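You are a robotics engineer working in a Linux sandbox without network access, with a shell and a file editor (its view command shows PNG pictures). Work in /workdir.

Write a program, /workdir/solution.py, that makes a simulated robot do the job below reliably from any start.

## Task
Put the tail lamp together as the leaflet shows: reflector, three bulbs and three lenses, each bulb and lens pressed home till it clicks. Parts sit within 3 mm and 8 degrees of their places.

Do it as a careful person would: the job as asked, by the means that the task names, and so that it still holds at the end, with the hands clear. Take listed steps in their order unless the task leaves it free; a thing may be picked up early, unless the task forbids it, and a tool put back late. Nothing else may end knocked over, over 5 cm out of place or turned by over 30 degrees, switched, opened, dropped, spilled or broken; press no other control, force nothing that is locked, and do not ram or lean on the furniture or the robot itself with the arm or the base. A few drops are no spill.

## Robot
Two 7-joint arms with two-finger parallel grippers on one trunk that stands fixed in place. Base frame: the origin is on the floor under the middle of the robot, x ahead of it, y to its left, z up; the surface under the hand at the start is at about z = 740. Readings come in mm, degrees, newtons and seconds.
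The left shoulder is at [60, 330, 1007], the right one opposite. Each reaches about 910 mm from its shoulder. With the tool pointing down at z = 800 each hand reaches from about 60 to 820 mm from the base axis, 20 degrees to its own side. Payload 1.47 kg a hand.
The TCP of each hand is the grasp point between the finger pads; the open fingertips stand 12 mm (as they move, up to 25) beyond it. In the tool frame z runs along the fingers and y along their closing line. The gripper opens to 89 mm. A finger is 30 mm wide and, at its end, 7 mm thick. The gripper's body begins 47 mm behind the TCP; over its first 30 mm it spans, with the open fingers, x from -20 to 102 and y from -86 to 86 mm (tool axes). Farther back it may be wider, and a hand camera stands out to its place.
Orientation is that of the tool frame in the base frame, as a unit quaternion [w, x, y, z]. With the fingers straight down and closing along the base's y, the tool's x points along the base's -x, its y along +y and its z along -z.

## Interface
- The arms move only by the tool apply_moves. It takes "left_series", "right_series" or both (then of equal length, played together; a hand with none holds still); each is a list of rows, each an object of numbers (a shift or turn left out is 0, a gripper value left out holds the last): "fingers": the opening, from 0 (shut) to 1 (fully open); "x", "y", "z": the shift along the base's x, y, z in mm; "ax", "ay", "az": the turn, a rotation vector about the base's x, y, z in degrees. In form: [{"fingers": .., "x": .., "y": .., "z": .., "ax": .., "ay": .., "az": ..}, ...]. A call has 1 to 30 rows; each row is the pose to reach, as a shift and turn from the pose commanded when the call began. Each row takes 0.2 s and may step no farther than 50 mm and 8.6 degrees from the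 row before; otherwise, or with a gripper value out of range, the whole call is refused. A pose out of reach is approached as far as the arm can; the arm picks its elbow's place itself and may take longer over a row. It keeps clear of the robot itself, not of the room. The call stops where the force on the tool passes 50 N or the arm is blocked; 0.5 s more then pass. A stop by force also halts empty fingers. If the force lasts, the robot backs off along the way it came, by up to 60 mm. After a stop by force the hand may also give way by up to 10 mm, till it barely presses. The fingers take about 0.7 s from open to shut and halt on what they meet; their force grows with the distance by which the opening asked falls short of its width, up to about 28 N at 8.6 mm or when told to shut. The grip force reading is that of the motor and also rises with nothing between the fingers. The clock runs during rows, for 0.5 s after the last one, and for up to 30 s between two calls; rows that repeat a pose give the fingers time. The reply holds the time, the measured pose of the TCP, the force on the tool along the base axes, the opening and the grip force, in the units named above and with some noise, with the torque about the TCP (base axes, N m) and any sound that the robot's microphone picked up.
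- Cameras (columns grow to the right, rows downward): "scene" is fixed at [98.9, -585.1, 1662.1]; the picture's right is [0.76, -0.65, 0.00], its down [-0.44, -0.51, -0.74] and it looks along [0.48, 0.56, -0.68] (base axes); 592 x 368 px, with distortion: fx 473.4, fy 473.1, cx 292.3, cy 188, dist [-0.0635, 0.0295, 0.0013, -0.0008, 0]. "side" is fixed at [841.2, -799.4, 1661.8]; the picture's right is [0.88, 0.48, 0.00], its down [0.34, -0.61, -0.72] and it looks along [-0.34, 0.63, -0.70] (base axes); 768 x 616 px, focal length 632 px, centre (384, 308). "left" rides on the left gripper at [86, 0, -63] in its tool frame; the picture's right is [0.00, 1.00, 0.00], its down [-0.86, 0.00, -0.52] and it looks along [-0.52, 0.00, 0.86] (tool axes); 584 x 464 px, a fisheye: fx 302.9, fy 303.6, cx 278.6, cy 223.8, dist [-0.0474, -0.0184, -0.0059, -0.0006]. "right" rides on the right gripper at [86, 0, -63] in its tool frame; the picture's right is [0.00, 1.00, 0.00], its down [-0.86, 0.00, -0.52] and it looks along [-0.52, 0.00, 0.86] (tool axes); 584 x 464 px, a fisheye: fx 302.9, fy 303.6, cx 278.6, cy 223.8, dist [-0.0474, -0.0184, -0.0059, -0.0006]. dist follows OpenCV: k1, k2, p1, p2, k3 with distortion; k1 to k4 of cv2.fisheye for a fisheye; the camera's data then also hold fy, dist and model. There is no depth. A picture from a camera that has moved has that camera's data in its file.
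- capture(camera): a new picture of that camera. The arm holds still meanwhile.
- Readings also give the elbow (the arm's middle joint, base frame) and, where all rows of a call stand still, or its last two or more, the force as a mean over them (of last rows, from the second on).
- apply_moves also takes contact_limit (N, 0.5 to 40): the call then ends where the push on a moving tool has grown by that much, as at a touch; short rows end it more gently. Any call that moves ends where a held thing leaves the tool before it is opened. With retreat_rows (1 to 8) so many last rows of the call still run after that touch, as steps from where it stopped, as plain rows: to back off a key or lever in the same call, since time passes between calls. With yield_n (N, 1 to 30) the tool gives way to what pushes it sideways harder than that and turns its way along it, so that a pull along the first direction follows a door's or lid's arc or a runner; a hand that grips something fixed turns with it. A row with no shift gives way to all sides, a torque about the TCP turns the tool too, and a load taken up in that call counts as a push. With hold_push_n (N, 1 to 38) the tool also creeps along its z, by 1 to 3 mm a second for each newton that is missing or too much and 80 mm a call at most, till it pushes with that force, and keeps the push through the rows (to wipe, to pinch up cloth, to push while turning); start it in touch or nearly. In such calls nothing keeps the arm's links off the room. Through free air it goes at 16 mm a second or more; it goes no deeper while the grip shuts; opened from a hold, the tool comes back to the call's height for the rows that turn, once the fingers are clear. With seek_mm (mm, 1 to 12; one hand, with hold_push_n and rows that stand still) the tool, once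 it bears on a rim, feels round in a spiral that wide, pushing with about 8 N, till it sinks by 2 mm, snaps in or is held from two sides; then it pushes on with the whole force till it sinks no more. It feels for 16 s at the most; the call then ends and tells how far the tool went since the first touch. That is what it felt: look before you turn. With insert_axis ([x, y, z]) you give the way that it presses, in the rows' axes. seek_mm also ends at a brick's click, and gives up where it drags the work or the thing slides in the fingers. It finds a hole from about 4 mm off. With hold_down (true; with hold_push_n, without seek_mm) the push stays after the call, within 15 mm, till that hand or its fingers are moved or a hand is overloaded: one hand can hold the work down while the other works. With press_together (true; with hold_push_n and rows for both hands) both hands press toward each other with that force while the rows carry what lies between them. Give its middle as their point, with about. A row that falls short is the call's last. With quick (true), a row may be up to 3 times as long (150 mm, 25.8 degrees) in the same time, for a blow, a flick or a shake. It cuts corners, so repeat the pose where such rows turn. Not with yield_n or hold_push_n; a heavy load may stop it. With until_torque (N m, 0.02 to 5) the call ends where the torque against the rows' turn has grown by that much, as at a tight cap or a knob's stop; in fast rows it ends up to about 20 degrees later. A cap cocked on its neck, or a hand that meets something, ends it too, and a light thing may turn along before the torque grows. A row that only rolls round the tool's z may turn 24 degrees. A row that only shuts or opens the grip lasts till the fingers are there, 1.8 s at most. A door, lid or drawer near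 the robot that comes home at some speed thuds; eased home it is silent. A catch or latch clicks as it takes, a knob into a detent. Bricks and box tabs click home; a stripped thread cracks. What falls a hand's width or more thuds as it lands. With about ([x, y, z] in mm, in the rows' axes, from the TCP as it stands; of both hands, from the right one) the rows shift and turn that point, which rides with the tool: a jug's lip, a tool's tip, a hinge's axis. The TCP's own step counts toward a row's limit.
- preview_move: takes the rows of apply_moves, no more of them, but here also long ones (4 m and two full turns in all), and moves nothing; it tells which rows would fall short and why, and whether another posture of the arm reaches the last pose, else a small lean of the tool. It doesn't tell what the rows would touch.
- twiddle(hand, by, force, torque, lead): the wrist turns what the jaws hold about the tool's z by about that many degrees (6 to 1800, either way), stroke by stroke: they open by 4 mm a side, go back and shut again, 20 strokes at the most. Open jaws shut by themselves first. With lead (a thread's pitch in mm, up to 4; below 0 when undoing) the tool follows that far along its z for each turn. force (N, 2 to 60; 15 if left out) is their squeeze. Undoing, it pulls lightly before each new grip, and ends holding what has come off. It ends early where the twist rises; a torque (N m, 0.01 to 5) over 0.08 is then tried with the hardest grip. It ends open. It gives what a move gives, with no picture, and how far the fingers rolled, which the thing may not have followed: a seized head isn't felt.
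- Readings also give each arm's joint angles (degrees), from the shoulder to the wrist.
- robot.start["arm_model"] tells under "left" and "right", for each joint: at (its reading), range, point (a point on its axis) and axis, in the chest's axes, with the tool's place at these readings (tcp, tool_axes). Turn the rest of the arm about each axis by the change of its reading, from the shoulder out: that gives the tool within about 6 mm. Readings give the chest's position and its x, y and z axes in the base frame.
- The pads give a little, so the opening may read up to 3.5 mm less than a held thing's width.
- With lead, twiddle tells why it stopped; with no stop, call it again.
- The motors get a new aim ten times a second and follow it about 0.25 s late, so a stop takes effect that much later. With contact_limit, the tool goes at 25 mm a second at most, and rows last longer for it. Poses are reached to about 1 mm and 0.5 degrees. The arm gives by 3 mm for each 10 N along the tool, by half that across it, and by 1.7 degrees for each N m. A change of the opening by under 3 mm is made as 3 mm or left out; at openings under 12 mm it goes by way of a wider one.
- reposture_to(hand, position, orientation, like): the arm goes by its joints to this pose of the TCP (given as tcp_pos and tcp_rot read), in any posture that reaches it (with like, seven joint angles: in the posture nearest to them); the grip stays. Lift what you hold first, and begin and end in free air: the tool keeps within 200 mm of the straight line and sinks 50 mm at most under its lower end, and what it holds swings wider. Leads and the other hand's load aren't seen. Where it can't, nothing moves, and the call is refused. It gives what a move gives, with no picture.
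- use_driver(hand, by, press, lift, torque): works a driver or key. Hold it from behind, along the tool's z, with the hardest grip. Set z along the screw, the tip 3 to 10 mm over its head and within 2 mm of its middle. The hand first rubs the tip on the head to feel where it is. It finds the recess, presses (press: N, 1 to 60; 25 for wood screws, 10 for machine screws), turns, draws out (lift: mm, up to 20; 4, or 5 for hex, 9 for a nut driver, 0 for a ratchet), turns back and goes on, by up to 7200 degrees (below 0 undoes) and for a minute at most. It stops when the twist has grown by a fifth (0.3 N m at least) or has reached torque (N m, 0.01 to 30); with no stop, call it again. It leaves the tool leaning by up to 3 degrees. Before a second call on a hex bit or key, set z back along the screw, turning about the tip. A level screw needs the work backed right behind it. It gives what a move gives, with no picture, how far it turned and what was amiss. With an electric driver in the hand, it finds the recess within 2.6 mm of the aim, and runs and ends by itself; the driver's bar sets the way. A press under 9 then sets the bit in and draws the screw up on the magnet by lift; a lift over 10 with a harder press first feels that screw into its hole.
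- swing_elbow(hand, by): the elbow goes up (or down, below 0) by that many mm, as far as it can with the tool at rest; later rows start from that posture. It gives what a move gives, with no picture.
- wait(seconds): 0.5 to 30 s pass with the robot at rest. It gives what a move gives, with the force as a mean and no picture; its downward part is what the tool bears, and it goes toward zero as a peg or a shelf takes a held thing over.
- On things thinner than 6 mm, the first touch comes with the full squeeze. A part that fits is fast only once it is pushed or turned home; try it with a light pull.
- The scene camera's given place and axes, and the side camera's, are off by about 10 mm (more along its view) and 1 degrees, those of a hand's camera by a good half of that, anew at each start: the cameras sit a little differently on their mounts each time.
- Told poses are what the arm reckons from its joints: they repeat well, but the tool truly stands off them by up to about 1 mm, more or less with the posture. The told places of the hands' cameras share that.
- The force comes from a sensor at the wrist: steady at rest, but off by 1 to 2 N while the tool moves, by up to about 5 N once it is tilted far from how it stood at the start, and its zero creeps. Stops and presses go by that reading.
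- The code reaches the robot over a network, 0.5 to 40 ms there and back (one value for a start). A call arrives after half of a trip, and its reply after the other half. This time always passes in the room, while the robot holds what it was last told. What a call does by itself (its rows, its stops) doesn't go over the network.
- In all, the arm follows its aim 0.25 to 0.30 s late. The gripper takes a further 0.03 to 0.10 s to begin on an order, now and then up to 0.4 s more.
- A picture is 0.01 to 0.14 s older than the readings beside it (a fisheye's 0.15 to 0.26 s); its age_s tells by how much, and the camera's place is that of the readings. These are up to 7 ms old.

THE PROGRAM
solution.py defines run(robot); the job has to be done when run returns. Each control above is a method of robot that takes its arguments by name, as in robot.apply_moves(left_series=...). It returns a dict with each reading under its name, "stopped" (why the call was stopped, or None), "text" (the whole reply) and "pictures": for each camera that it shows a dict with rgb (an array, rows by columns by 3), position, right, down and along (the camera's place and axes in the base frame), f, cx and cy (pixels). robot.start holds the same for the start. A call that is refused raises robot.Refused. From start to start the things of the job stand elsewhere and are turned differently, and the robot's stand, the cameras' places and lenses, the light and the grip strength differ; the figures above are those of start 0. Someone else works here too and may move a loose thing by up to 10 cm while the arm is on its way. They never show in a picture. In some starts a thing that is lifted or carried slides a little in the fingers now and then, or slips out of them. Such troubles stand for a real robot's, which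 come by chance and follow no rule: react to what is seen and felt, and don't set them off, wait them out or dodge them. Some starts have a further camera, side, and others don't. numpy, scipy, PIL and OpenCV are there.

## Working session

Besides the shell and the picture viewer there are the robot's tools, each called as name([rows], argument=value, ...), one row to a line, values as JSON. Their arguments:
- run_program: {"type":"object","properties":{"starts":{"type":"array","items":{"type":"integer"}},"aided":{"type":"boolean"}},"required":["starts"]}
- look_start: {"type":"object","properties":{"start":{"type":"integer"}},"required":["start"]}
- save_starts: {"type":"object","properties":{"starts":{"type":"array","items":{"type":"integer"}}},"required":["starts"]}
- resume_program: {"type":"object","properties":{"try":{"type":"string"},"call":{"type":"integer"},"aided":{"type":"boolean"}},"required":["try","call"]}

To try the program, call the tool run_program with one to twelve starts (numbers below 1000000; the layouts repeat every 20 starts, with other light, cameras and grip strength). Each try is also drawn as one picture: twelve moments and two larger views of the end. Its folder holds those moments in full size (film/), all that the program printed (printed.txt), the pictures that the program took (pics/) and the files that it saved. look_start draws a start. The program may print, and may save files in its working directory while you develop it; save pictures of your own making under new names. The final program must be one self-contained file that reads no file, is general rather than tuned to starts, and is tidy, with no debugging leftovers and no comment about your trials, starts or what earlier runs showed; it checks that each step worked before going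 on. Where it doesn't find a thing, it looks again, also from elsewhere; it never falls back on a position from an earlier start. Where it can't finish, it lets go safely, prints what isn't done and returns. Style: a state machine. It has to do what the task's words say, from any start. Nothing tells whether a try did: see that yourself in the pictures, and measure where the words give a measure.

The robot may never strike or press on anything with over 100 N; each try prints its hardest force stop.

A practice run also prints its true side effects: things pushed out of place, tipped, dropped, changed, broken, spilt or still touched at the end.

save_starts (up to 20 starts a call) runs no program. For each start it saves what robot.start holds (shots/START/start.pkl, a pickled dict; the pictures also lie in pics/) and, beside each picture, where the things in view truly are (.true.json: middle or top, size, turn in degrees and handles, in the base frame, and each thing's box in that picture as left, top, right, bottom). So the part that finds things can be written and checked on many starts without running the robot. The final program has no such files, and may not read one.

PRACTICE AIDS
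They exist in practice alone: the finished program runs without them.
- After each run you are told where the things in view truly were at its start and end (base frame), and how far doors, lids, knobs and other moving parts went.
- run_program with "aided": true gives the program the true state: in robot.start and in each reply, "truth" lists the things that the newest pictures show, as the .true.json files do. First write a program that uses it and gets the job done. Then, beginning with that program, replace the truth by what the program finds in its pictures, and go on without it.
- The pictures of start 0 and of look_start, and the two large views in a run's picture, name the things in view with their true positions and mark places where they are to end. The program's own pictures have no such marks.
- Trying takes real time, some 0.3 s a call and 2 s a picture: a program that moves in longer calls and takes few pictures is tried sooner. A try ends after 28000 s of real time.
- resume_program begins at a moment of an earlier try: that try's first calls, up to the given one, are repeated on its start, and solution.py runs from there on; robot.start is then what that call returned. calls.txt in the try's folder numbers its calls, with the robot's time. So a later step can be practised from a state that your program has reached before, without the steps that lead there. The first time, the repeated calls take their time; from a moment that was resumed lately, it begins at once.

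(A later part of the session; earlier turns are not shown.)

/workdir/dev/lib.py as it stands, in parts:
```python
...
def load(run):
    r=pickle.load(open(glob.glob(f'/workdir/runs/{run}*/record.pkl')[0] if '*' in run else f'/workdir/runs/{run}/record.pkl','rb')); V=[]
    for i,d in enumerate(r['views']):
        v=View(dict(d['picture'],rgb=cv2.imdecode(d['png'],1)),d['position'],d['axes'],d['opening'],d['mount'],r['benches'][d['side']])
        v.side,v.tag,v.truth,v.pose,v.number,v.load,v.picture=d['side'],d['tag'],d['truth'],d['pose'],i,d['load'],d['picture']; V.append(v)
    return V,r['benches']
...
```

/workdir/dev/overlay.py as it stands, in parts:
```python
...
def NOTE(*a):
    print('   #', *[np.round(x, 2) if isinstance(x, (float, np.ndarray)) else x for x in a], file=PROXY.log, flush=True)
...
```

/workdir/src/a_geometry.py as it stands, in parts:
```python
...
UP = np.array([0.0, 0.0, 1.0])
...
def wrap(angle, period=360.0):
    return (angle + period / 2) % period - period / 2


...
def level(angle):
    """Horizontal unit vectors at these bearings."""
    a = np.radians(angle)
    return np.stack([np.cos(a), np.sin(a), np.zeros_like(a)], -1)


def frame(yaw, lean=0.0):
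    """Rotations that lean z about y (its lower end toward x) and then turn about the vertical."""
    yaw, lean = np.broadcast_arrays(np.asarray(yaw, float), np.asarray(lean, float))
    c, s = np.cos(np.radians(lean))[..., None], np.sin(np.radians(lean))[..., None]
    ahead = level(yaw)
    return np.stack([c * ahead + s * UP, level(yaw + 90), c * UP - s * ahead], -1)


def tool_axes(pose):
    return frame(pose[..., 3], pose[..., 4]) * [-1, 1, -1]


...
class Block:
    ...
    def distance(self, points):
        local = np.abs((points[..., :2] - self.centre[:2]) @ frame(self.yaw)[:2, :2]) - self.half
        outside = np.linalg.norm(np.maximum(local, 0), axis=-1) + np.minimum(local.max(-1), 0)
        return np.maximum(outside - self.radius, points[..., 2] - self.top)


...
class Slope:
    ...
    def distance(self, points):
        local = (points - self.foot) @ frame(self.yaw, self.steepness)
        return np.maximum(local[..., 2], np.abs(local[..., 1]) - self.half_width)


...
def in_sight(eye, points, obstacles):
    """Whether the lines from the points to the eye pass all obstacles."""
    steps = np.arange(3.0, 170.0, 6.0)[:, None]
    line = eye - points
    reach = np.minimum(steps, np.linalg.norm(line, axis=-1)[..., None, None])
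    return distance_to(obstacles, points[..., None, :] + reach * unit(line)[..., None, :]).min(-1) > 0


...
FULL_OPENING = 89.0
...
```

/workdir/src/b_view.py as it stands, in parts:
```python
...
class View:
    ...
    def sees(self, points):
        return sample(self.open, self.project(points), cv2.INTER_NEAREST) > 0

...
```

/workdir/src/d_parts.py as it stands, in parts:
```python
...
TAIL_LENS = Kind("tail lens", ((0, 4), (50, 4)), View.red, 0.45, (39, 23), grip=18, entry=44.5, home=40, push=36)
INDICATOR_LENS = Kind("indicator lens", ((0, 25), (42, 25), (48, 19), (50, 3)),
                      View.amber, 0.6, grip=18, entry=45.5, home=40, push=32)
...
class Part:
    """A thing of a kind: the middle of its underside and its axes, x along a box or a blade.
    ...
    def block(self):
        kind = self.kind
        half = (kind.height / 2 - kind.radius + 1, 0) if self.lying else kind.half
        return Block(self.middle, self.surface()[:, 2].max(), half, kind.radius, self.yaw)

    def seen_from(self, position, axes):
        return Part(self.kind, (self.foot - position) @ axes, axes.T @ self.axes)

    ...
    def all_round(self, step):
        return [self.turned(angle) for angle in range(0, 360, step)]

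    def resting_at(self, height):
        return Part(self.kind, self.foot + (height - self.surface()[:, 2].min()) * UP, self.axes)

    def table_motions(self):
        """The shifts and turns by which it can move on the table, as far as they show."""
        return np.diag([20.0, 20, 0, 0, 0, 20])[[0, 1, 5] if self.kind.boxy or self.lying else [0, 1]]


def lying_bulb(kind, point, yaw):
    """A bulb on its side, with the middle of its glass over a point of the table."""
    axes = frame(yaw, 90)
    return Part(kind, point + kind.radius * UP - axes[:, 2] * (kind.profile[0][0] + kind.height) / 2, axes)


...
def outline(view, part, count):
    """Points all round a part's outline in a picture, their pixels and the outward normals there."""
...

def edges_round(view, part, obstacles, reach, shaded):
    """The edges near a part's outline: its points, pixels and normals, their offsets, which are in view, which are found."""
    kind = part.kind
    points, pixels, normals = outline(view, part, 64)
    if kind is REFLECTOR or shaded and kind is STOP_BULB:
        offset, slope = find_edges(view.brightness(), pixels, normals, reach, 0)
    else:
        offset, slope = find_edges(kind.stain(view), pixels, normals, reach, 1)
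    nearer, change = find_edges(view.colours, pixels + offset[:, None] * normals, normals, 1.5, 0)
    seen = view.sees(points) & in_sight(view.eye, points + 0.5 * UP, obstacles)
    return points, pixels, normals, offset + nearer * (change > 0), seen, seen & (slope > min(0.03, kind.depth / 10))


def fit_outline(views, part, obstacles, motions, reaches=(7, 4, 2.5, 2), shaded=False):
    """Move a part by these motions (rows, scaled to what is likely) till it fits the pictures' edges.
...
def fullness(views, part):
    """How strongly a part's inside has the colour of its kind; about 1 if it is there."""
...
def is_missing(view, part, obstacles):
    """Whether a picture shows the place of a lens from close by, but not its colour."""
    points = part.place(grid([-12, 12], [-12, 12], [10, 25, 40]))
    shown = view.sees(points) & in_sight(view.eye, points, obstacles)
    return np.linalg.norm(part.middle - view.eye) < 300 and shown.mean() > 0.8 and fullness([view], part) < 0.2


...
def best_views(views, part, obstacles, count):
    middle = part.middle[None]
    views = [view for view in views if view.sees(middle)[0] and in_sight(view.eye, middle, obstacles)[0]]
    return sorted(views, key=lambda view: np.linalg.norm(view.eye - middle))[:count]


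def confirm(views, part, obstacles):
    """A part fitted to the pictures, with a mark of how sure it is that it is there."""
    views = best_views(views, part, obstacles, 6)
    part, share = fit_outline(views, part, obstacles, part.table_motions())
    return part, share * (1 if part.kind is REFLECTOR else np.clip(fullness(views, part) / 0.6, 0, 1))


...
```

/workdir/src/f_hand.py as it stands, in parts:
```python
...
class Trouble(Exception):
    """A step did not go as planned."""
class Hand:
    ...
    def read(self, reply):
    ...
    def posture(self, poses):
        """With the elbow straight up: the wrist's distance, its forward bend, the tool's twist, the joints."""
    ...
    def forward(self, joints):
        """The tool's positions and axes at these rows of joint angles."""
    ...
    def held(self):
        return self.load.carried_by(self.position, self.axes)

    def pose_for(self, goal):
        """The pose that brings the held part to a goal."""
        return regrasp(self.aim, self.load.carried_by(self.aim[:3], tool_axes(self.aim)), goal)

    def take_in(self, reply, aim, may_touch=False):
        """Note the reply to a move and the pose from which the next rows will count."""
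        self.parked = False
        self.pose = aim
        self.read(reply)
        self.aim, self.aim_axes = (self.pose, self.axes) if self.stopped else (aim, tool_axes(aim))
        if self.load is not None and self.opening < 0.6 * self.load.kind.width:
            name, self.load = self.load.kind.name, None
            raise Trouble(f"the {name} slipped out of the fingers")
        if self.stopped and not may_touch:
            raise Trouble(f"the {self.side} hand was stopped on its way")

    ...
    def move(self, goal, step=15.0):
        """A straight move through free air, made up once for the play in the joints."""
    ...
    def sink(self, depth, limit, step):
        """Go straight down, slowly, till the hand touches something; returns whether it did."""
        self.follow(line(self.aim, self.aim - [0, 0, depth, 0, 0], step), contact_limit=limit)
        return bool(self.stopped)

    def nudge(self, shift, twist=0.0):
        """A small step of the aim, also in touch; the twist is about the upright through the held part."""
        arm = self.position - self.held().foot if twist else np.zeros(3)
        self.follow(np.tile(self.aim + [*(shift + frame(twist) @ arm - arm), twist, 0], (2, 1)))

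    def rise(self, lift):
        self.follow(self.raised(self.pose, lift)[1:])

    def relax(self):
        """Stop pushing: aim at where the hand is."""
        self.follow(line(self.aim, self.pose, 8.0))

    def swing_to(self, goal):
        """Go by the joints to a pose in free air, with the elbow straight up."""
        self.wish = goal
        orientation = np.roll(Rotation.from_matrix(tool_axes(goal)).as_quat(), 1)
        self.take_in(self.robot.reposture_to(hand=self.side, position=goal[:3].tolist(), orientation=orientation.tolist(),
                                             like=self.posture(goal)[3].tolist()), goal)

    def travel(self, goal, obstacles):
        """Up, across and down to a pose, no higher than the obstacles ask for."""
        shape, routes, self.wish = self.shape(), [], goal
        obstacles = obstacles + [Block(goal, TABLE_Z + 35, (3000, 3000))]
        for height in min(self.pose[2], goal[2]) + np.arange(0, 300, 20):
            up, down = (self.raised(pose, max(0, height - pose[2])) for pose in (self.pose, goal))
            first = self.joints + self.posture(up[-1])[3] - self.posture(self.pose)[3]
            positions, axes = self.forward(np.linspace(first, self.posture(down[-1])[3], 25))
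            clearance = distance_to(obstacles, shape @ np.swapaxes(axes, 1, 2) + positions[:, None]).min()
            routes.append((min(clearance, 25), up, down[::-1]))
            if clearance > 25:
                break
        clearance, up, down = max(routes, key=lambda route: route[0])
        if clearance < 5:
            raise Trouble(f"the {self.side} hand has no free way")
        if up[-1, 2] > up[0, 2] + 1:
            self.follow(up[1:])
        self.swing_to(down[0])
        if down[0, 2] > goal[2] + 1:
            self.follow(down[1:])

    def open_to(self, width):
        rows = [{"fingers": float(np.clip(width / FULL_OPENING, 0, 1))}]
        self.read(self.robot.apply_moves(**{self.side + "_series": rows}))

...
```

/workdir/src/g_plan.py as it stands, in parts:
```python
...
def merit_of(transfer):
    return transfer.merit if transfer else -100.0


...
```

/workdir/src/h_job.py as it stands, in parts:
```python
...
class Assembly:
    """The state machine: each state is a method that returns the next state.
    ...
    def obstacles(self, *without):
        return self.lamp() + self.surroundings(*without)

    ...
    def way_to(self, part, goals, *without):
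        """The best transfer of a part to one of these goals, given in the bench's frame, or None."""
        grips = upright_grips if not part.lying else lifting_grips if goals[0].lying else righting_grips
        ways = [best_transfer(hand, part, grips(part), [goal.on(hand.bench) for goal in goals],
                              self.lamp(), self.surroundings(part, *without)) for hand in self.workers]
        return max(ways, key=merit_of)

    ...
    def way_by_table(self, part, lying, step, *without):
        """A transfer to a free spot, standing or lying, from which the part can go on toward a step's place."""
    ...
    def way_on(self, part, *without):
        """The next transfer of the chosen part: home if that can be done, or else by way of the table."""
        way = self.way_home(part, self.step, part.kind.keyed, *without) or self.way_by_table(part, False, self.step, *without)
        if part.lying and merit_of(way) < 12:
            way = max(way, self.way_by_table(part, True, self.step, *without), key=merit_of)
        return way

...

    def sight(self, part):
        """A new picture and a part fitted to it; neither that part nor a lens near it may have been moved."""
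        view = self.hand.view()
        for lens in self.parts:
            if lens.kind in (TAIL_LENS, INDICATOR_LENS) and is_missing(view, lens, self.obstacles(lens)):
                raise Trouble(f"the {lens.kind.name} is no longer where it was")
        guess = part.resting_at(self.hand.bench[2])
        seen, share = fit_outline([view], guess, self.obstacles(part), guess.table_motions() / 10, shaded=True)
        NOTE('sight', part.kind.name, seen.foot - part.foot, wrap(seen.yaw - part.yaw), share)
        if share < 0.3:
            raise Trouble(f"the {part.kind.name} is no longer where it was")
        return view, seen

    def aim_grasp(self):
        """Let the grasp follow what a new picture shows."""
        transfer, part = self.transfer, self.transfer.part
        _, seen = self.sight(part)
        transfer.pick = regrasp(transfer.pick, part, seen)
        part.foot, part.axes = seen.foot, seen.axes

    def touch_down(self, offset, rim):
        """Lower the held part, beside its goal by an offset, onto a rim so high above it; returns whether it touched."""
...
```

```bash
cd /workdir && cat dev/overlay.py dev/drop.py dev/drop.txt dev/probe.py dev/build.sh dev/brief.sh dev/lib.py dev/t28.py; cat dev/resume.txt
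```

```text
# ======== development overlay ========
import pickle, sys, time
np.set_printoptions(suppress=True, linewidth=200, precision=2)
RECORD = []
_view = Hand.view
def _rec_view(self):
    v = _view(self)
    f = sys._getframe(1); names = []
    while f and len(names) < 4: names.append(f.f_code.co_name); f = f.f_back
    RECORD.append(dict(side=self.side, picture={k: x for k, x in self.picture.items() if k != 'rgb'}, png=cv2.imencode('.png', v.rgb)[1],
                       position=v.position, axes=v.axes, opening=v.opening, mount=self.mount, tag='/'.join(names), pose=self.pose.copy(),
                       truth=self.robot.truth, load=None if self.load is None else (self.load.kind.name, self.load.foot.copy(), self.load.axes.copy())))
    v.number = len(RECORD) - 1
    return v
Hand.view = _rec_view
class Proxy:
    def __init__(s, r): s.r = r; s.start = r.start; s.Refused = r.Refused; s.truth = r.start.get('truth'); s.n = s.n0 = 0; s.t0 = time.time(); s.log = open('log.txt', 'w')
    def __getattr__(s, name):
        def call(**kw):
            if s.n - s.n0 > 1000 or time.time() - s.t0 > 2000: raise SystemError('development cap')
            rep = getattr(s.r, name)(**kw); s.n += 1
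            if name == 'capture':
                s.truth = rep.get('truth'); print(s.n, 'capture', len(RECORD), file=s.log); return rep
            side = s.side = kw.get('hand') or ('left' if 'left_series' in kw else 'right' if 'right_series' in kw else getattr(s, '__dict__').get('side', 'left'))
            f = sys._getframe(1); names = []
            while f and len(names) < 5: names.append(f.f_code.co_name); f = f.f_back
            extra = [l for l in rep['text'].split('\n') if not l.startswith(('left', 'right', 'chest', 'clock')) and 'changed by as much' not in l]
            g = lambda k: np.array(rep[side + '_' + k])
            print(s.n, rep['clock'], '/'.join(n for n in names if n not in ('send', 'run', 'follow', '_rec_view', '<module>', 'advance', '_adv')), side[0], g('tcp_pos'), 'F', g('force'), 'M', g('moment'), 'w', g('width'), 'j', g('joint angles').round().astype(int), extra or '', file=s.log, flush=True)
            return rep
        return call
def NOTE(*a):
    print('   #', *[np.round(x, 2) if isinstance(x, (float, np.ndarray)) else x for x in a], file=PROXY.log, flush=True)
def TRUE_YAW(part):
    T = [t for v in RECORD for t in v['truth'] or [] if 'bulb' in t['name'] and np.linalg.norm(part.foot[:2] - t['centre'][:2]) < 6]
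    return wrap(part.yaw - T[-1]['yaw'], 180) if T else None
def NOTE_FOUND(found): pass
import io, os
G = globals()
class P(pickle.Pickler):
    def persistent_id(s, o):
        if isinstance(o, Proxy): return 'PROXY'
        if isinstance(o, np.ndarray) and o.ndim == 3 and o.dtype == np.uint8: return 'BLANK'
        if isinstance(o, (type, Kind)):
            for k, v in G.items():
                if v is o: return k
class U(pickle.Unpickler):
    def persistent_load(s, k): return G[k]
BLANK = np.zeros((464, 584, 3), np.uint8)
STATES = {}
_advance = Assembly.advance
def _adv(self, state):
    if self.fixtures is not None:
        b = io.BytesIO(); P(b).dump(self); STATES.setdefault(PROXY.n, (state.__name__, b.getvalue()))
    print('>>', state.__name__, PROXY.n, file=PROXY.log)
    setbacks = self.setbacks
    return _advance(self, state)
Assembly.advance = _adv
def run(robot):
    global PROXY
    PROXY = p = Proxy(robot); t = time.time(); job = None
    try:
        if robot.start['clock'] > 0:
            name, call = open('/workdir/dev/resume.txt').read().split()[:2]
            old = pickle.load(open(f'/workdir/runs/{name}/record.pkl', 'rb')); state, data = old['states'][int(call)]
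            p.start = {**old['start'], **robot.start, 'arm_model': old['start']['arm_model']}; p.n = int(call); p.n0 = p.n
            job = U(io.BytesIO(data)).load(); state = getattr(job, state)
            state = G.get('ON_RESUME', lambda job, state: state)(job, state)
            while state is not None: state = job.advance(state)
        else:
            job = Assembly(p); job.run()
    finally:
        pickle.dump(dict(views=RECORD, benches={h.side: h.bench for h in job.hands}, states=STATES,
                         start={k: v for k, v in p.start.items() if k != 'pictures'}), open('record.pkl', 'wb'))
        print('calls', p.n, 'views', len(RECORD), 'real', round(time.time() - t))

# ======== practice: let go of parts on purpose to try the recovery ========
CONF = eval(open('/workdir/dev/drop.txt').read())
RNG = np.random.default_rng(CONF['seed'])
_carry = Assembly.carry
def carry(self):
    global RNG
    hand, t = self.hand, self.transfer
    done = self.__dict__.setdefault('dropped', [])
    if not done: RNG = np.random.default_rng([CONF['seed'], int(abs(t.part.foot[0] * 10))])
    key = (t.part.kind.name, len(self.steps))
    if t.part.kind.name in CONF['kinds'] and key not in done and t.step:
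        done.append(key)
        for _ in range(200):
            shift = RNG.uniform(20, 100) * level(RNG.uniform(0, 360))
            spot = t.part.foot + shift
            goal = t.pick + np.r_[shift + RNG.uniform(*CONF['height']) * UP, 0, RNG.choice([-1, 1]) * CONF['tilt']]
            b = to_bench(self.bench, spot)
            if (distance_to(self.obstacles()[1:], spot + 8 * UP) > t.part.kind.radius + np.hypot(*t.part.kind.half) + CONF['room'] and -150 < b[0] < 110 and abs(b[1]) < 320 and hand.ease(goal[None])[0] > 5
                    and distance_to(self.obstacles(), from_tool(goal, hand_shape(t.opening + 5))).min() > 5):
                hand.travel(hand.raised(goal, 40)[-1], self.obstacles()); hand.move(goal)
                load, hand.load = hand.load, None
                hand.open_to(t.opening + 5); hand.rise(60); hand.open_to(0); hand.load = load
                NOTE('DROPPED', t.part.kind.name, spot)
                break
    return _carry(self)
Assembly.carry = carry
STEPS = tuple(s for s in STEPS if s[0].name in CONF['steps'])
if len(STEPS) < 7:
    _init = Assembly.__init__
    ALL = ((REFLECTOR, 0), (STOP_BULB, 0), (INDICATOR_BULB, 100), (INDICATOR_BULB, -100), (TAIL_LENS, 0), (INDICATOR_LENS, 100), (INDICATOR_LENS, -100))
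    WANTED, STEPS = STEPS, ALL
    _choose = Assembly.choose
    def choose(self):
        self.steps.sort(key=lambda s: s not in WANTED)
        return _choose(self) if self.steps and self.steps[0] in WANTED else self.finish
    Assembly.choose = choose
dict(seed=1, kinds=['stop bulb','indicator bulb'], steps=['stop bulb','indicator bulb'], height=(10,25), tilt=20, room=12)

# ======== practice: true pose of the held part at each step ========
def TRUTH(job, tag):
    hand = job.hand; v = hand.view(); g = job.transfer.goal
    p = hand.held() if hand.load is not None else g
    T = [t for t in PROXY.truth if 'bulb' in t['name'] and 'holder' not in t['name']]
    t = min(T, key=lambda t: np.linalg.norm(p.middle - t['centre']), default=None)
    if t: print(tag, 'true-belief', (t['centre'] - p.middle) @ frame(hand.pose[3]), 'tilt', t['tilt'], 'blade-tool', round(wrap(t['yaw'] - hand.pose[3], 180)), 'believed tilt %.1f' % np.degrees(np.arccos(p.axes[2, 2])), 'w', hand.opening, 'F', hand.force, hand.pose)
_carry2 = Assembly.carry
def carry(self):
    TRUTH(self, 'gripped'); s = _carry2(self); TRUTH(self, 'carried'); return s
def set_down(self):
    if not self.touch_down((0, 0), 0) and not self.hand.sink(12, 2.5, 1.5): raise Trouble('x')
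    TRUTH(self, 'touched'); self.hand.relax(); TRUTH(self, 'relaxed')
    self.hand.load = None
    self.hand.open_to(self.transfer.opening); TRUTH(self, 'opened'); self.hand.rise(70); TRUTH(self, 'risen')
Assembly.carry, Assembly.set_down = carry, set_down
#!/bin/bash
# build.sh [overlay files...]   (with none: the clean final file)
cd /workdir
python3 - "$@" <<'P'
import glob,sys
parts=[open(f).read().strip('\n') for f in sorted(glob.glob('src/*.py'))]
s='\n\n\n'.join(parts)+'\n'
if not sys.argv[1:]: s=''.join(l for l in s.splitlines(True) if not l.lstrip().startswith('NOTE'))
for f in sys.argv[1:]: s+=open(f).read()
compile(s,'solution.py','exec')
open('solution.py','w').write(s); print(len(s.split('\n')),'lines')
P
#!/bin/bash
# brief.sh RUN: condensed log
awk '/^>>/{ if($2=="recover"||$2=="inspect"||$2=="carry"||$2=="set_down") printf "\n[%s %s]",$2,$3; next} /^ *# (plan|DROPPED|inspected|check|touch|pressed|fallen|tamped)/{s=$0; sub(/^ *# /,"",s); gsub(/  +/," ",s); gsub(/\[ /,"[",s); gsub(/ \]/,"]",s); printf " | %s",s}' /workdir/runs/$1/log.txt | cut -c1-${2:-420}; echo
import glob,pickle,json,sys,time
for f in sorted(glob.glob('/workdir/src/*.py')): exec(compile(open(f).read(),f,'exec'))
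FOUND=[]
def NOTE(*a): print('  #',*a)
def NOTE_FOUND(f): FOUND.append(f)
def start_view(d,h):
    q=d[h+'_tcp_rot']
    return View(d['pictures'][h],np.array(d[h+'_tcp_pos']),Rotation.from_quat([*q[1:],q[0]]).as_matrix(),d[h+'_width'],np.zeros(6))
def sheet(out,ims,cols,names=None):
    ims=[np.ascontiguousarray(np.clip(i if i.ndim==3 else np.dstack([i]*3),0,255).astype(np.uint8)[:,:,::-1]) for i in ims]
    if names:
        for i,n in zip(ims,names): cv2.putText(i,str(n),(3,14),0,0.5,(0,255,255),1)
    H=max(i.shape[0] for i in ims);W=max(i.shape[1] for i in ims)
    ims=[cv2.copyMakeBorder(i,0,H-i.shape[0],0,W-i.shape[1],0) for i in ims]
    while len(ims)%cols: ims.append(ims[0]*0)
    cv2.imwrite(out,np.vstack([np.hstack(ims[i:i+cols]) for i in range(0,len(ims),cols)]))
def load(run):
    r=pickle.load(open(glob.glob(f'/workdir/runs/{run}*/record.pkl')[0] if '*' in run else f'/workdir/runs/{run}/record.pkl','rb')); V=[]
    for i,d in enumerate(r['views']):
        v=View(dict(d['picture'],rgb=cv2.imdecode(d['png'],1)),d['position'],d['axes'],d['opening'],d['mount'],r['benches'][d['side']])
        v.side,v.tag,v.truth,v.pose,v.number,v.load,v.picture=d['side'],d['tag'],d['truth'],d['pose'],i,d['load'],d['picture']; V.append(v)
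    return V,r['benches']
def true_bench(s):
    s%=20
    if s in(3,13): return np.array([523.2,452.5,740,45])
    return np.array([690,{4:0,7:0,15:0,9:100}.get(s,50),740,0.])
np.set_printoptions(suppress=True,precision=2,linewidth=200)
SURVEYS=[r[14:] for r in sorted(glob.glob('/workdir/runs/011_*'))]+['012_start0','012_start1','012_start2','010_start0','010_start8','010_start13','009_start4']
def survey(run):
    V,B=load(run); s=int(run.split('start')[1]); T={}
    for v in V[:20]:
        for t in v.truth or []: T[(t['name'],tuple(t['centre']))]=t
    V=V[:next((i for i,v in enumerate(V) if 'approach' in v.tag),len(V))]; V=[v for v in V if 'calibrate' in v.tag or 'survey' in v.tag]
    for v in V: v.open=v.unhidden()
    return V,B['left'],list(T.values()),s
NAMES={REFLECTOR:'reflector bowl',STOP_BULB:'stop lamp bulb',TAIL_LENS:'tail lamp lens',INDICATOR_BULB:'indicator bulb',INDICATOR_LENS:'indicator lens',HOLDER:'bulb holder'}
KINDS={n:k for k,n in NAMES.items()}
def true_part(t): k=KINDS[t['name']]; return Part(k,np.array([*t['centre'][:2],740.]),frame(t['yaw']))
def crop(v,p,size=240,edges=True,img=None,pad=1.35):
    pts,px,n=outline(v,p,64); c=(px.min(0)+px.max(0))/2; r=max((px.max(0)-px.min(0)).max()/2*pad,14); k=size/(2*r)
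    M=np.array([[k,0,size/2-k*c[0]],[0,k,size/2-k*c[1]]]); im=cv2.warpAffine(v.rgb if img is None else np.dstack([np.clip(img,0,255).astype(np.uint8)]*3),M,(size,size),flags=cv2.INTER_CUBIC)
    off,sl=find_edges(p.kind.stain(v),px,n,4,p.kind is not REFLECTOR)
    for q,e,s in zip(px,px+off[:,None]*n,sl):
        cv2.circle(im,tuple((M@[*q,1]).round().astype(int).tolist()),1,(0,255,0),-1)
        if edges and s>p.kind.depth/10: cv2.circle(im,tuple((M@[*e,1]).round().astype(int).tolist()),1,(0,120,255),-1)
    return im
OUT='/workdir/pics/v1.png'
def inspections(runs):
    """(run, kind, true part, views) for each inspection."""
    R=[]
    for run in runs:
        V,B=load(run); group=[]
        for i,v in enumerate(V):
            if 'inspect' in v.tag: group.append(v); continue
            if group:
                T=[t for w in V[i-len(group):i+1] for t in w.truth or [] if t['name'] in('stop lamp bulb','indicator bulb') and t['centre'][2]<770]
                if T and 'approach' in v.tag:
                    t=min(T,key=lambda t:np.linalg.norm(v.position[:2]-t['centre'][:2])); p=true_part(t); p.foot[2]=group[0].bench[2]
                    R.append((run,p.kind,p,group))
                group=[]
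    return R
class Rb: pass
def offline_job(run, upto=None):
    """An Assembly that knows what the run's first survey showed."""
    V,B=load(run); s=int(run.split('start')[1])%20
    r=Rb(); r.start=pickle.load(open(f'/workdir/shots/{s}/start.pkl','rb')); j=Assembly(r)
    for h in j.hands:
        h.bench=B[h.side]; m=[v for v in V if v.side==h.side]
        if m: h.mount=m[0].mount
    j.workers=[h for h in j.hands if h.bench is not None]; j.bench=j.workers[0].bench
    for h,o in zip(j.hands,j.hands[::-1]): h.bounds=work_bounds(j.bench)+[Block(o.resting_place(j.bench),2000,radius=60)]
    S=survey(run)[0]; j.fixtures=find_leaflet(S,j.bench)
    L=pickle.load(open('/workdir/dev/layouts.pkl','rb'))[s]
    j.parts=[true_part(t) for t in L if t['name'] in KINDS and t['name']!='bulb holder']+[Part(HOLDER,from_bench(true_bench(s),np.array([[-105,-170,0.]]))[0],frame(j.bench[3]+90))]
    return j,V
from lib import *
# plans for the layouts, and for bulbs that lie about
def show(t): return 'NONE' if not t else '%s %s %s>%s %s open %.0f merit %.0f%s'%(t.part.kind.name,t.hand.side[0],t.pick[3:].round(),t.place[3:].round(),to_bench(j.bench,t.goal.middle)[:2].round(),t.opening,t.merit,' HOME' if t.step else ' lying' if t.goal.lying else '')
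rng=np.random.default_rng(int(sys.argv[1]))
for run in sys.argv[2:]:
    j,V=offline_job(run); base=list(j.parts)
    for trial in range(4):
        j.parts=list(base); old=[p for p in j.parts if p.kind.blade][rng.integers(3)]; j.parts.remove(old)
        a=rng.uniform(0,360); yaw=a+rng.choice([90,-90])+rng.normal()*25; f=old.foot.copy()
        for d in np.arange(0,rng.uniform(40,130),1):
            b=lying_bulb(old.kind,old.foot+d*level(a),yaw)
            if d>25 and (distance_to(j.obstacles()[1:],b.surface()).min()<1 or to_bench(j.bench,b.middle)[0]<-170): break
        gapd=distance_to(j.obstacles()[1:],b.surface()).min()
        if gapd<-1: continue
        j.parts.append(b); j.step=next(s for s in STEPS if s[0] is b.kind); j.part=b
        o='%s %s yaw %.0f gap %.0f: '%(run[4:],to_bench(j.bench,b.middle)[:2].round(),wrap(b.yaw-j.bench[3]),gapd); t0=time.time()
        for leg in range(5):
            t=j.way_on(j.part) or j.way_to_make_room(); o+='\n      '+show(t)+' %.0fs'%(time.time()-t0); t0=time.time()
            if not t or t.step: break
            j.parts.remove(t.part); j.parts.append(t.goal)
            if t.part is j.part: j.part=t.goal
        print(o,flush=True)
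020_start3 186
```

```bash
cd /workdir && cat runs/019_*/log.txt runs/020_*/log.txt | grep '# sight' | awk '{k=$3" "$4; s=$NF; b=int(s*10); h[k" "b]++} END{for(x in h) print x, h[x]}' | sed 's/reflector [^ ]* /reflector - /' | awk '{a[$1" "$2" "$3]+=$4} END{for(x in a) print x,a[x]}' | sort | awk '{printf "%s%s", ($1$2!=p? "\n"$1" "$2": ":""), $3":"$4" "; p=$1$2}'; echo; grep -h "found no way\|Refused\|refus" runs/020_*/printed.txt | sort | uniq -c | cut -c1-400; nproc; python3 - <<'E'
import pickle
r=pickle.load(open('/workdir/runs/020_start3/record.pkl','rb'))
n=0
for v in r['views']:
    for t in v['truth'] or []:
        if 'bulb' in t['name'] and t.get('tilt',0)>50 and n<1: print(t); n+=1
E
```

```text
indicator bulb: 0:3 10:40 3:3 4:6 5:9 6:35 7:70 8:86 9:140 
indicator lens: 4:3 5:20 6:18 7:16 8:15 
reflector -: 0:1 10:9 2:1 5:1 7:11 8:5 9:12 
stop bulb: 10:65 6:1 7:12 8:53 9:127 
tail lens: 10:7 6:2 7:4 8:6 9:17 
     10 carry: it found no way there; nothing moved
2
{'name': 'stop lamp bulb', 'centre': [460.0, 403.0, 750.0], 'size': [20.0, 20.0, 37.0], 'yaw': 116.0, 'tilt': 93, 'foot_top_z': [736.0, 764.0]}
```

```bash
cd /workdir && cp -r src backup/src_021 && python3 - <<'E'
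import re
p='src/f_hand.py'; s=open(p).read()
s=s.replace('''        self.aim, self.aim_axes = (self.pose, self.axes) if self.stopped else (aim, tool_axes(aim))
''','''        self.aim = self.pose if self.stopped else aim
        self.aim_axes = self.axes if self.stopped and may_touch else tool_axes(self.aim)
''')
a=s.index('    def swing_to'); b=s.index('    def travel')
s=s[:a]+'''    def swing_to(self, goal):
        """Go by the joints to a pose in free air, with the elbow straight up; a much bent way is made in stages."""
        self.wish = goal
        poses, joints = np.linspace(self.pose, goal, 4), np.linspace(self.joints, self.posture(goal)[3], 4)
        positions, axes = self.forward(joints)
        bent = (np.linalg.norm(positions - poses[:, :3], axis=1).max() > 130
                or positions[:, 2].min() < poses[:, 2].min() - 30)
        poses[:3, :3], axes[3] = positions[:3], tool_axes(goal)
        for k in (1, 2, 3) if bent else (3,):
            orientation = np.roll(Rotation.from_matrix(axes[k]).as_quat(), 1)
            self.take_in(self.robot.reposture_to(hand=self.side, position=poses[k, :3].tolist(),
                                                 orientation=orientation.tolist(), like=joints[k].tolist()), poses[k])

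'''+s[b:]
open(p,'w').write(s)

p='src/h_job.py'; s=open(p).read()
a=s.index('    def sight'); b=s.index('    def aim_grasp')
s=s[:a]+'''    def sight(self, part):
        """A new picture and a part fitted to it, if it shows well; neither it nor a lens near it may have been moved."""
        view, others = self.hand.view(), self.obstacles(part)
        for lens in self.parts:
            if lens.kind in (TAIL_LENS, INDICATOR_LENS) and is_missing(view, lens, self.obstacles(lens)):
                raise Trouble(f"the {lens.kind.name} is no longer where it was")
        guess = part.resting_at(self.hand.bench[2])
        if shown(view, outline(view, guess, 32)[0], others).mean() < 0.25:
            NOTE('hidden', part.kind.name)
            return view, guess
        seen, share = fit_outline([view], guess, others, guess.table_motions() / 10, shaded=True)
        NOTE('sight', part.kind.name, seen.foot - part.foot, wrap(seen.yaw - part.yaw), share)
        if share < 0.3:
            raise Trouble(f"the {part.kind.name} is no longer where it was")
        return view, guess if part.lying and share < 0.6 else seen

'''+s[b:]
s=s.replace('''        if part.lying and merit_of(way) < 12:
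''','''        just_laid = self.transfer and self.transfer.goal.lying and self.transfer.goal.block().distance(part.middle) < 10
        if part.lying and merit_of(way) < (-50 if just_laid else 8):
''')
open(p,'w').write(s)

p='src/d_parts.py'; s=open(p).read()
s=s.replace('''def edges_round(''','''def shown(view, points, obstacles):
    """Which of these points a picture shows."""
    return view.sees(points) & in_sight(view.eye, points + 0.5 * UP, obstacles)


def edges_round(''')
s=s.replace("    seen = view.sees(points) & in_sight(view.eye, points + 0.5 * UP, obstacles)\n    return points","    seen = shown(view, points, obstacles)\n    return points")
s=s.replace('''    shown = view.sees(points) & in_sight(view.eye, points, obstacles)
    return np.linalg.norm(part.middle - view.eye) < 300 and shown.mean() > 0.8 and fullness([view], part) < 0.2''','''    near = np.linalg.norm(part.middle - view.eye) < 300
    return near and shown(view, points, obstacles).mean() > 0.8 and fullness([view], part) < 0.2''')
s=s.replace("if view.sees(middle)[0] and in_sight(view.eye, middle, obstacles)[0]]","if shown(view, middle, obstacles)[0]]")
open(p,'w').write(s)
E
cat > dev/stand.py <<'E'

# ======== practice: stand fallen bulbs up again and again, with several ways of letting go ========
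VARIANTS = eval(open('/workdir/dev/stand.txt').read())
RNG = np.random.default_rng()
def true_bulb(job, point):
    v = job.hand.view()
    T = [t for t in PROXY.truth if 'bulb' in t['name'] and 'holder' not in t['name'] and np.linalg.norm(point[:2] - t['centre'][:2]) < 45]
    return v, min(T, key=lambda t: np.linalg.norm(point - t['centre']), default=None)
def fingers(hand, widths):
    hand.read(hand.robot.apply_moves(**{hand.side + '_series': [{'fingers': float(w / FULL_OPENING)} for w in widths]}))
def refind(job, kind, point):
    job.hand.open_to(FULL_OPENING)
    v, t = true_bulb(job, point)
    if t is None: job.setbacks = 0; raise Trouble('lost')
    c = np.r_[t['centre'][:2], job.bench[2]]
    guesses = [lying_bulb(kind, c - 4 * level(y), y) for y in range(0, 360, 30)] if t['tilt'] > 30 else [Part(kind, c, frame(0))]
    part = max((confirm([v], g, job.obstacles()) for g in guesses), key=lambda f: f[1])[0]
    job.parts.append(part)
def choose(self):
    self.setbacks = 0
    if PROXY.n > 880 or time.time() - PROXY.t0 > 1750: return self.finish
    bulbs = [p for p in self.parts if p.kind.blade]
    lying = [p for p in bulbs if p.lying]
    self.part = lying[0] if lying else bulbs[RNG.integers(len(bulbs))]
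    self.step = next(s for s in self.steps if s[0] is self.part.kind)
    if lying: return self.inspect
    self.transfer = self.way_by_table(self.part, False, self.step) if RNG.random() < 0.5 else None
    self.transfer = self.transfer or self.way_to(self.part, self.part.seen_from(self.bench[:3], frame(self.bench[3])).all_round(30))
    if not self.transfer: return self.choose
    return self.approach
def set_down(self):
    hand, t = self.hand, self.transfer; kind = t.part.kind
    if t.goal.lying: return _set_down(self)
    if not t.part.lying:
        hand.move(hand.pose_for(t.goal) + [0, 0, 14, 0, 22 * (1 if hand.pose[4] < 0 else -1)])
        hand.load = None; hand.open_to(t.opening + 8); hand.rise(90)
        refind(self, kind, t.goal.middle); return self.choose
    variant = VARIANTS[RNG.integers(len(VARIANTS))]
    if not self.touch_down((0, 0), 0) and not hand.sink(12, 2.5, 1.5): raise Trouble('x')
    touch = (hand.force - self.zero) @ frame(hand.pose[3]); w = kind.width
    exec(variant[1]); 
    before = (hand.force - self.zero) @ frame(hand.pose[3]); w0 = hand.opening
    v, a = true_bulb(self, t.goal.middle); belief = hand.held()
    hand.load = None
    exec(variant[2]); hand.open_to(t.opening); hand.rise(70)
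    v, b = true_bulb(self, t.goal.middle)
    if a and b: print('TRIAL', variant[0], kind.name[0], 'stood' if b['tilt'] < 10 else 'FELL', 'tilt', a['tilt'], 'blade %d' % abs(wrap(a['yaw'] - hand.pose[3], 180)), 'pitch %d' % hand.pose[4], 'w', w0, 'F', touch.round(1), before.round(1), 'off', ((a['centre'] - belief.middle) @ frame(hand.pose[3])).round(1), 'went', ((np.array(b['centre']) - a['centre']) @ frame(hand.pose[3])).round(), file=open('trials.txt', 'a'))
    refind(self, kind, t.goal.middle); return self.choose
_set_down = Assembly.set_down
Assembly.choose, Assembly.set_down = choose, set_down
E
cat > dev/stand.txt <<'E'
[('plain', 'hand.relax()', ''),
 ('slow', 'hand.relax()', 'fingers(hand, np.linspace(w - 6, w + 2, 16))'),
 ('settle', 'hand.relax(); fingers(hand, [w - 1] * 3); hand.nudge(-1.5 * UP)', 'fingers(hand, np.linspace(w - 0.5, w + 3, 8))'),
 ('cage', 'hand.relax()', 'fingers(hand, [w + 0.6] * 8)')]
E
dev/build.sh dev/overlay.py dev/stand.py
```

```text
1811 lines
```

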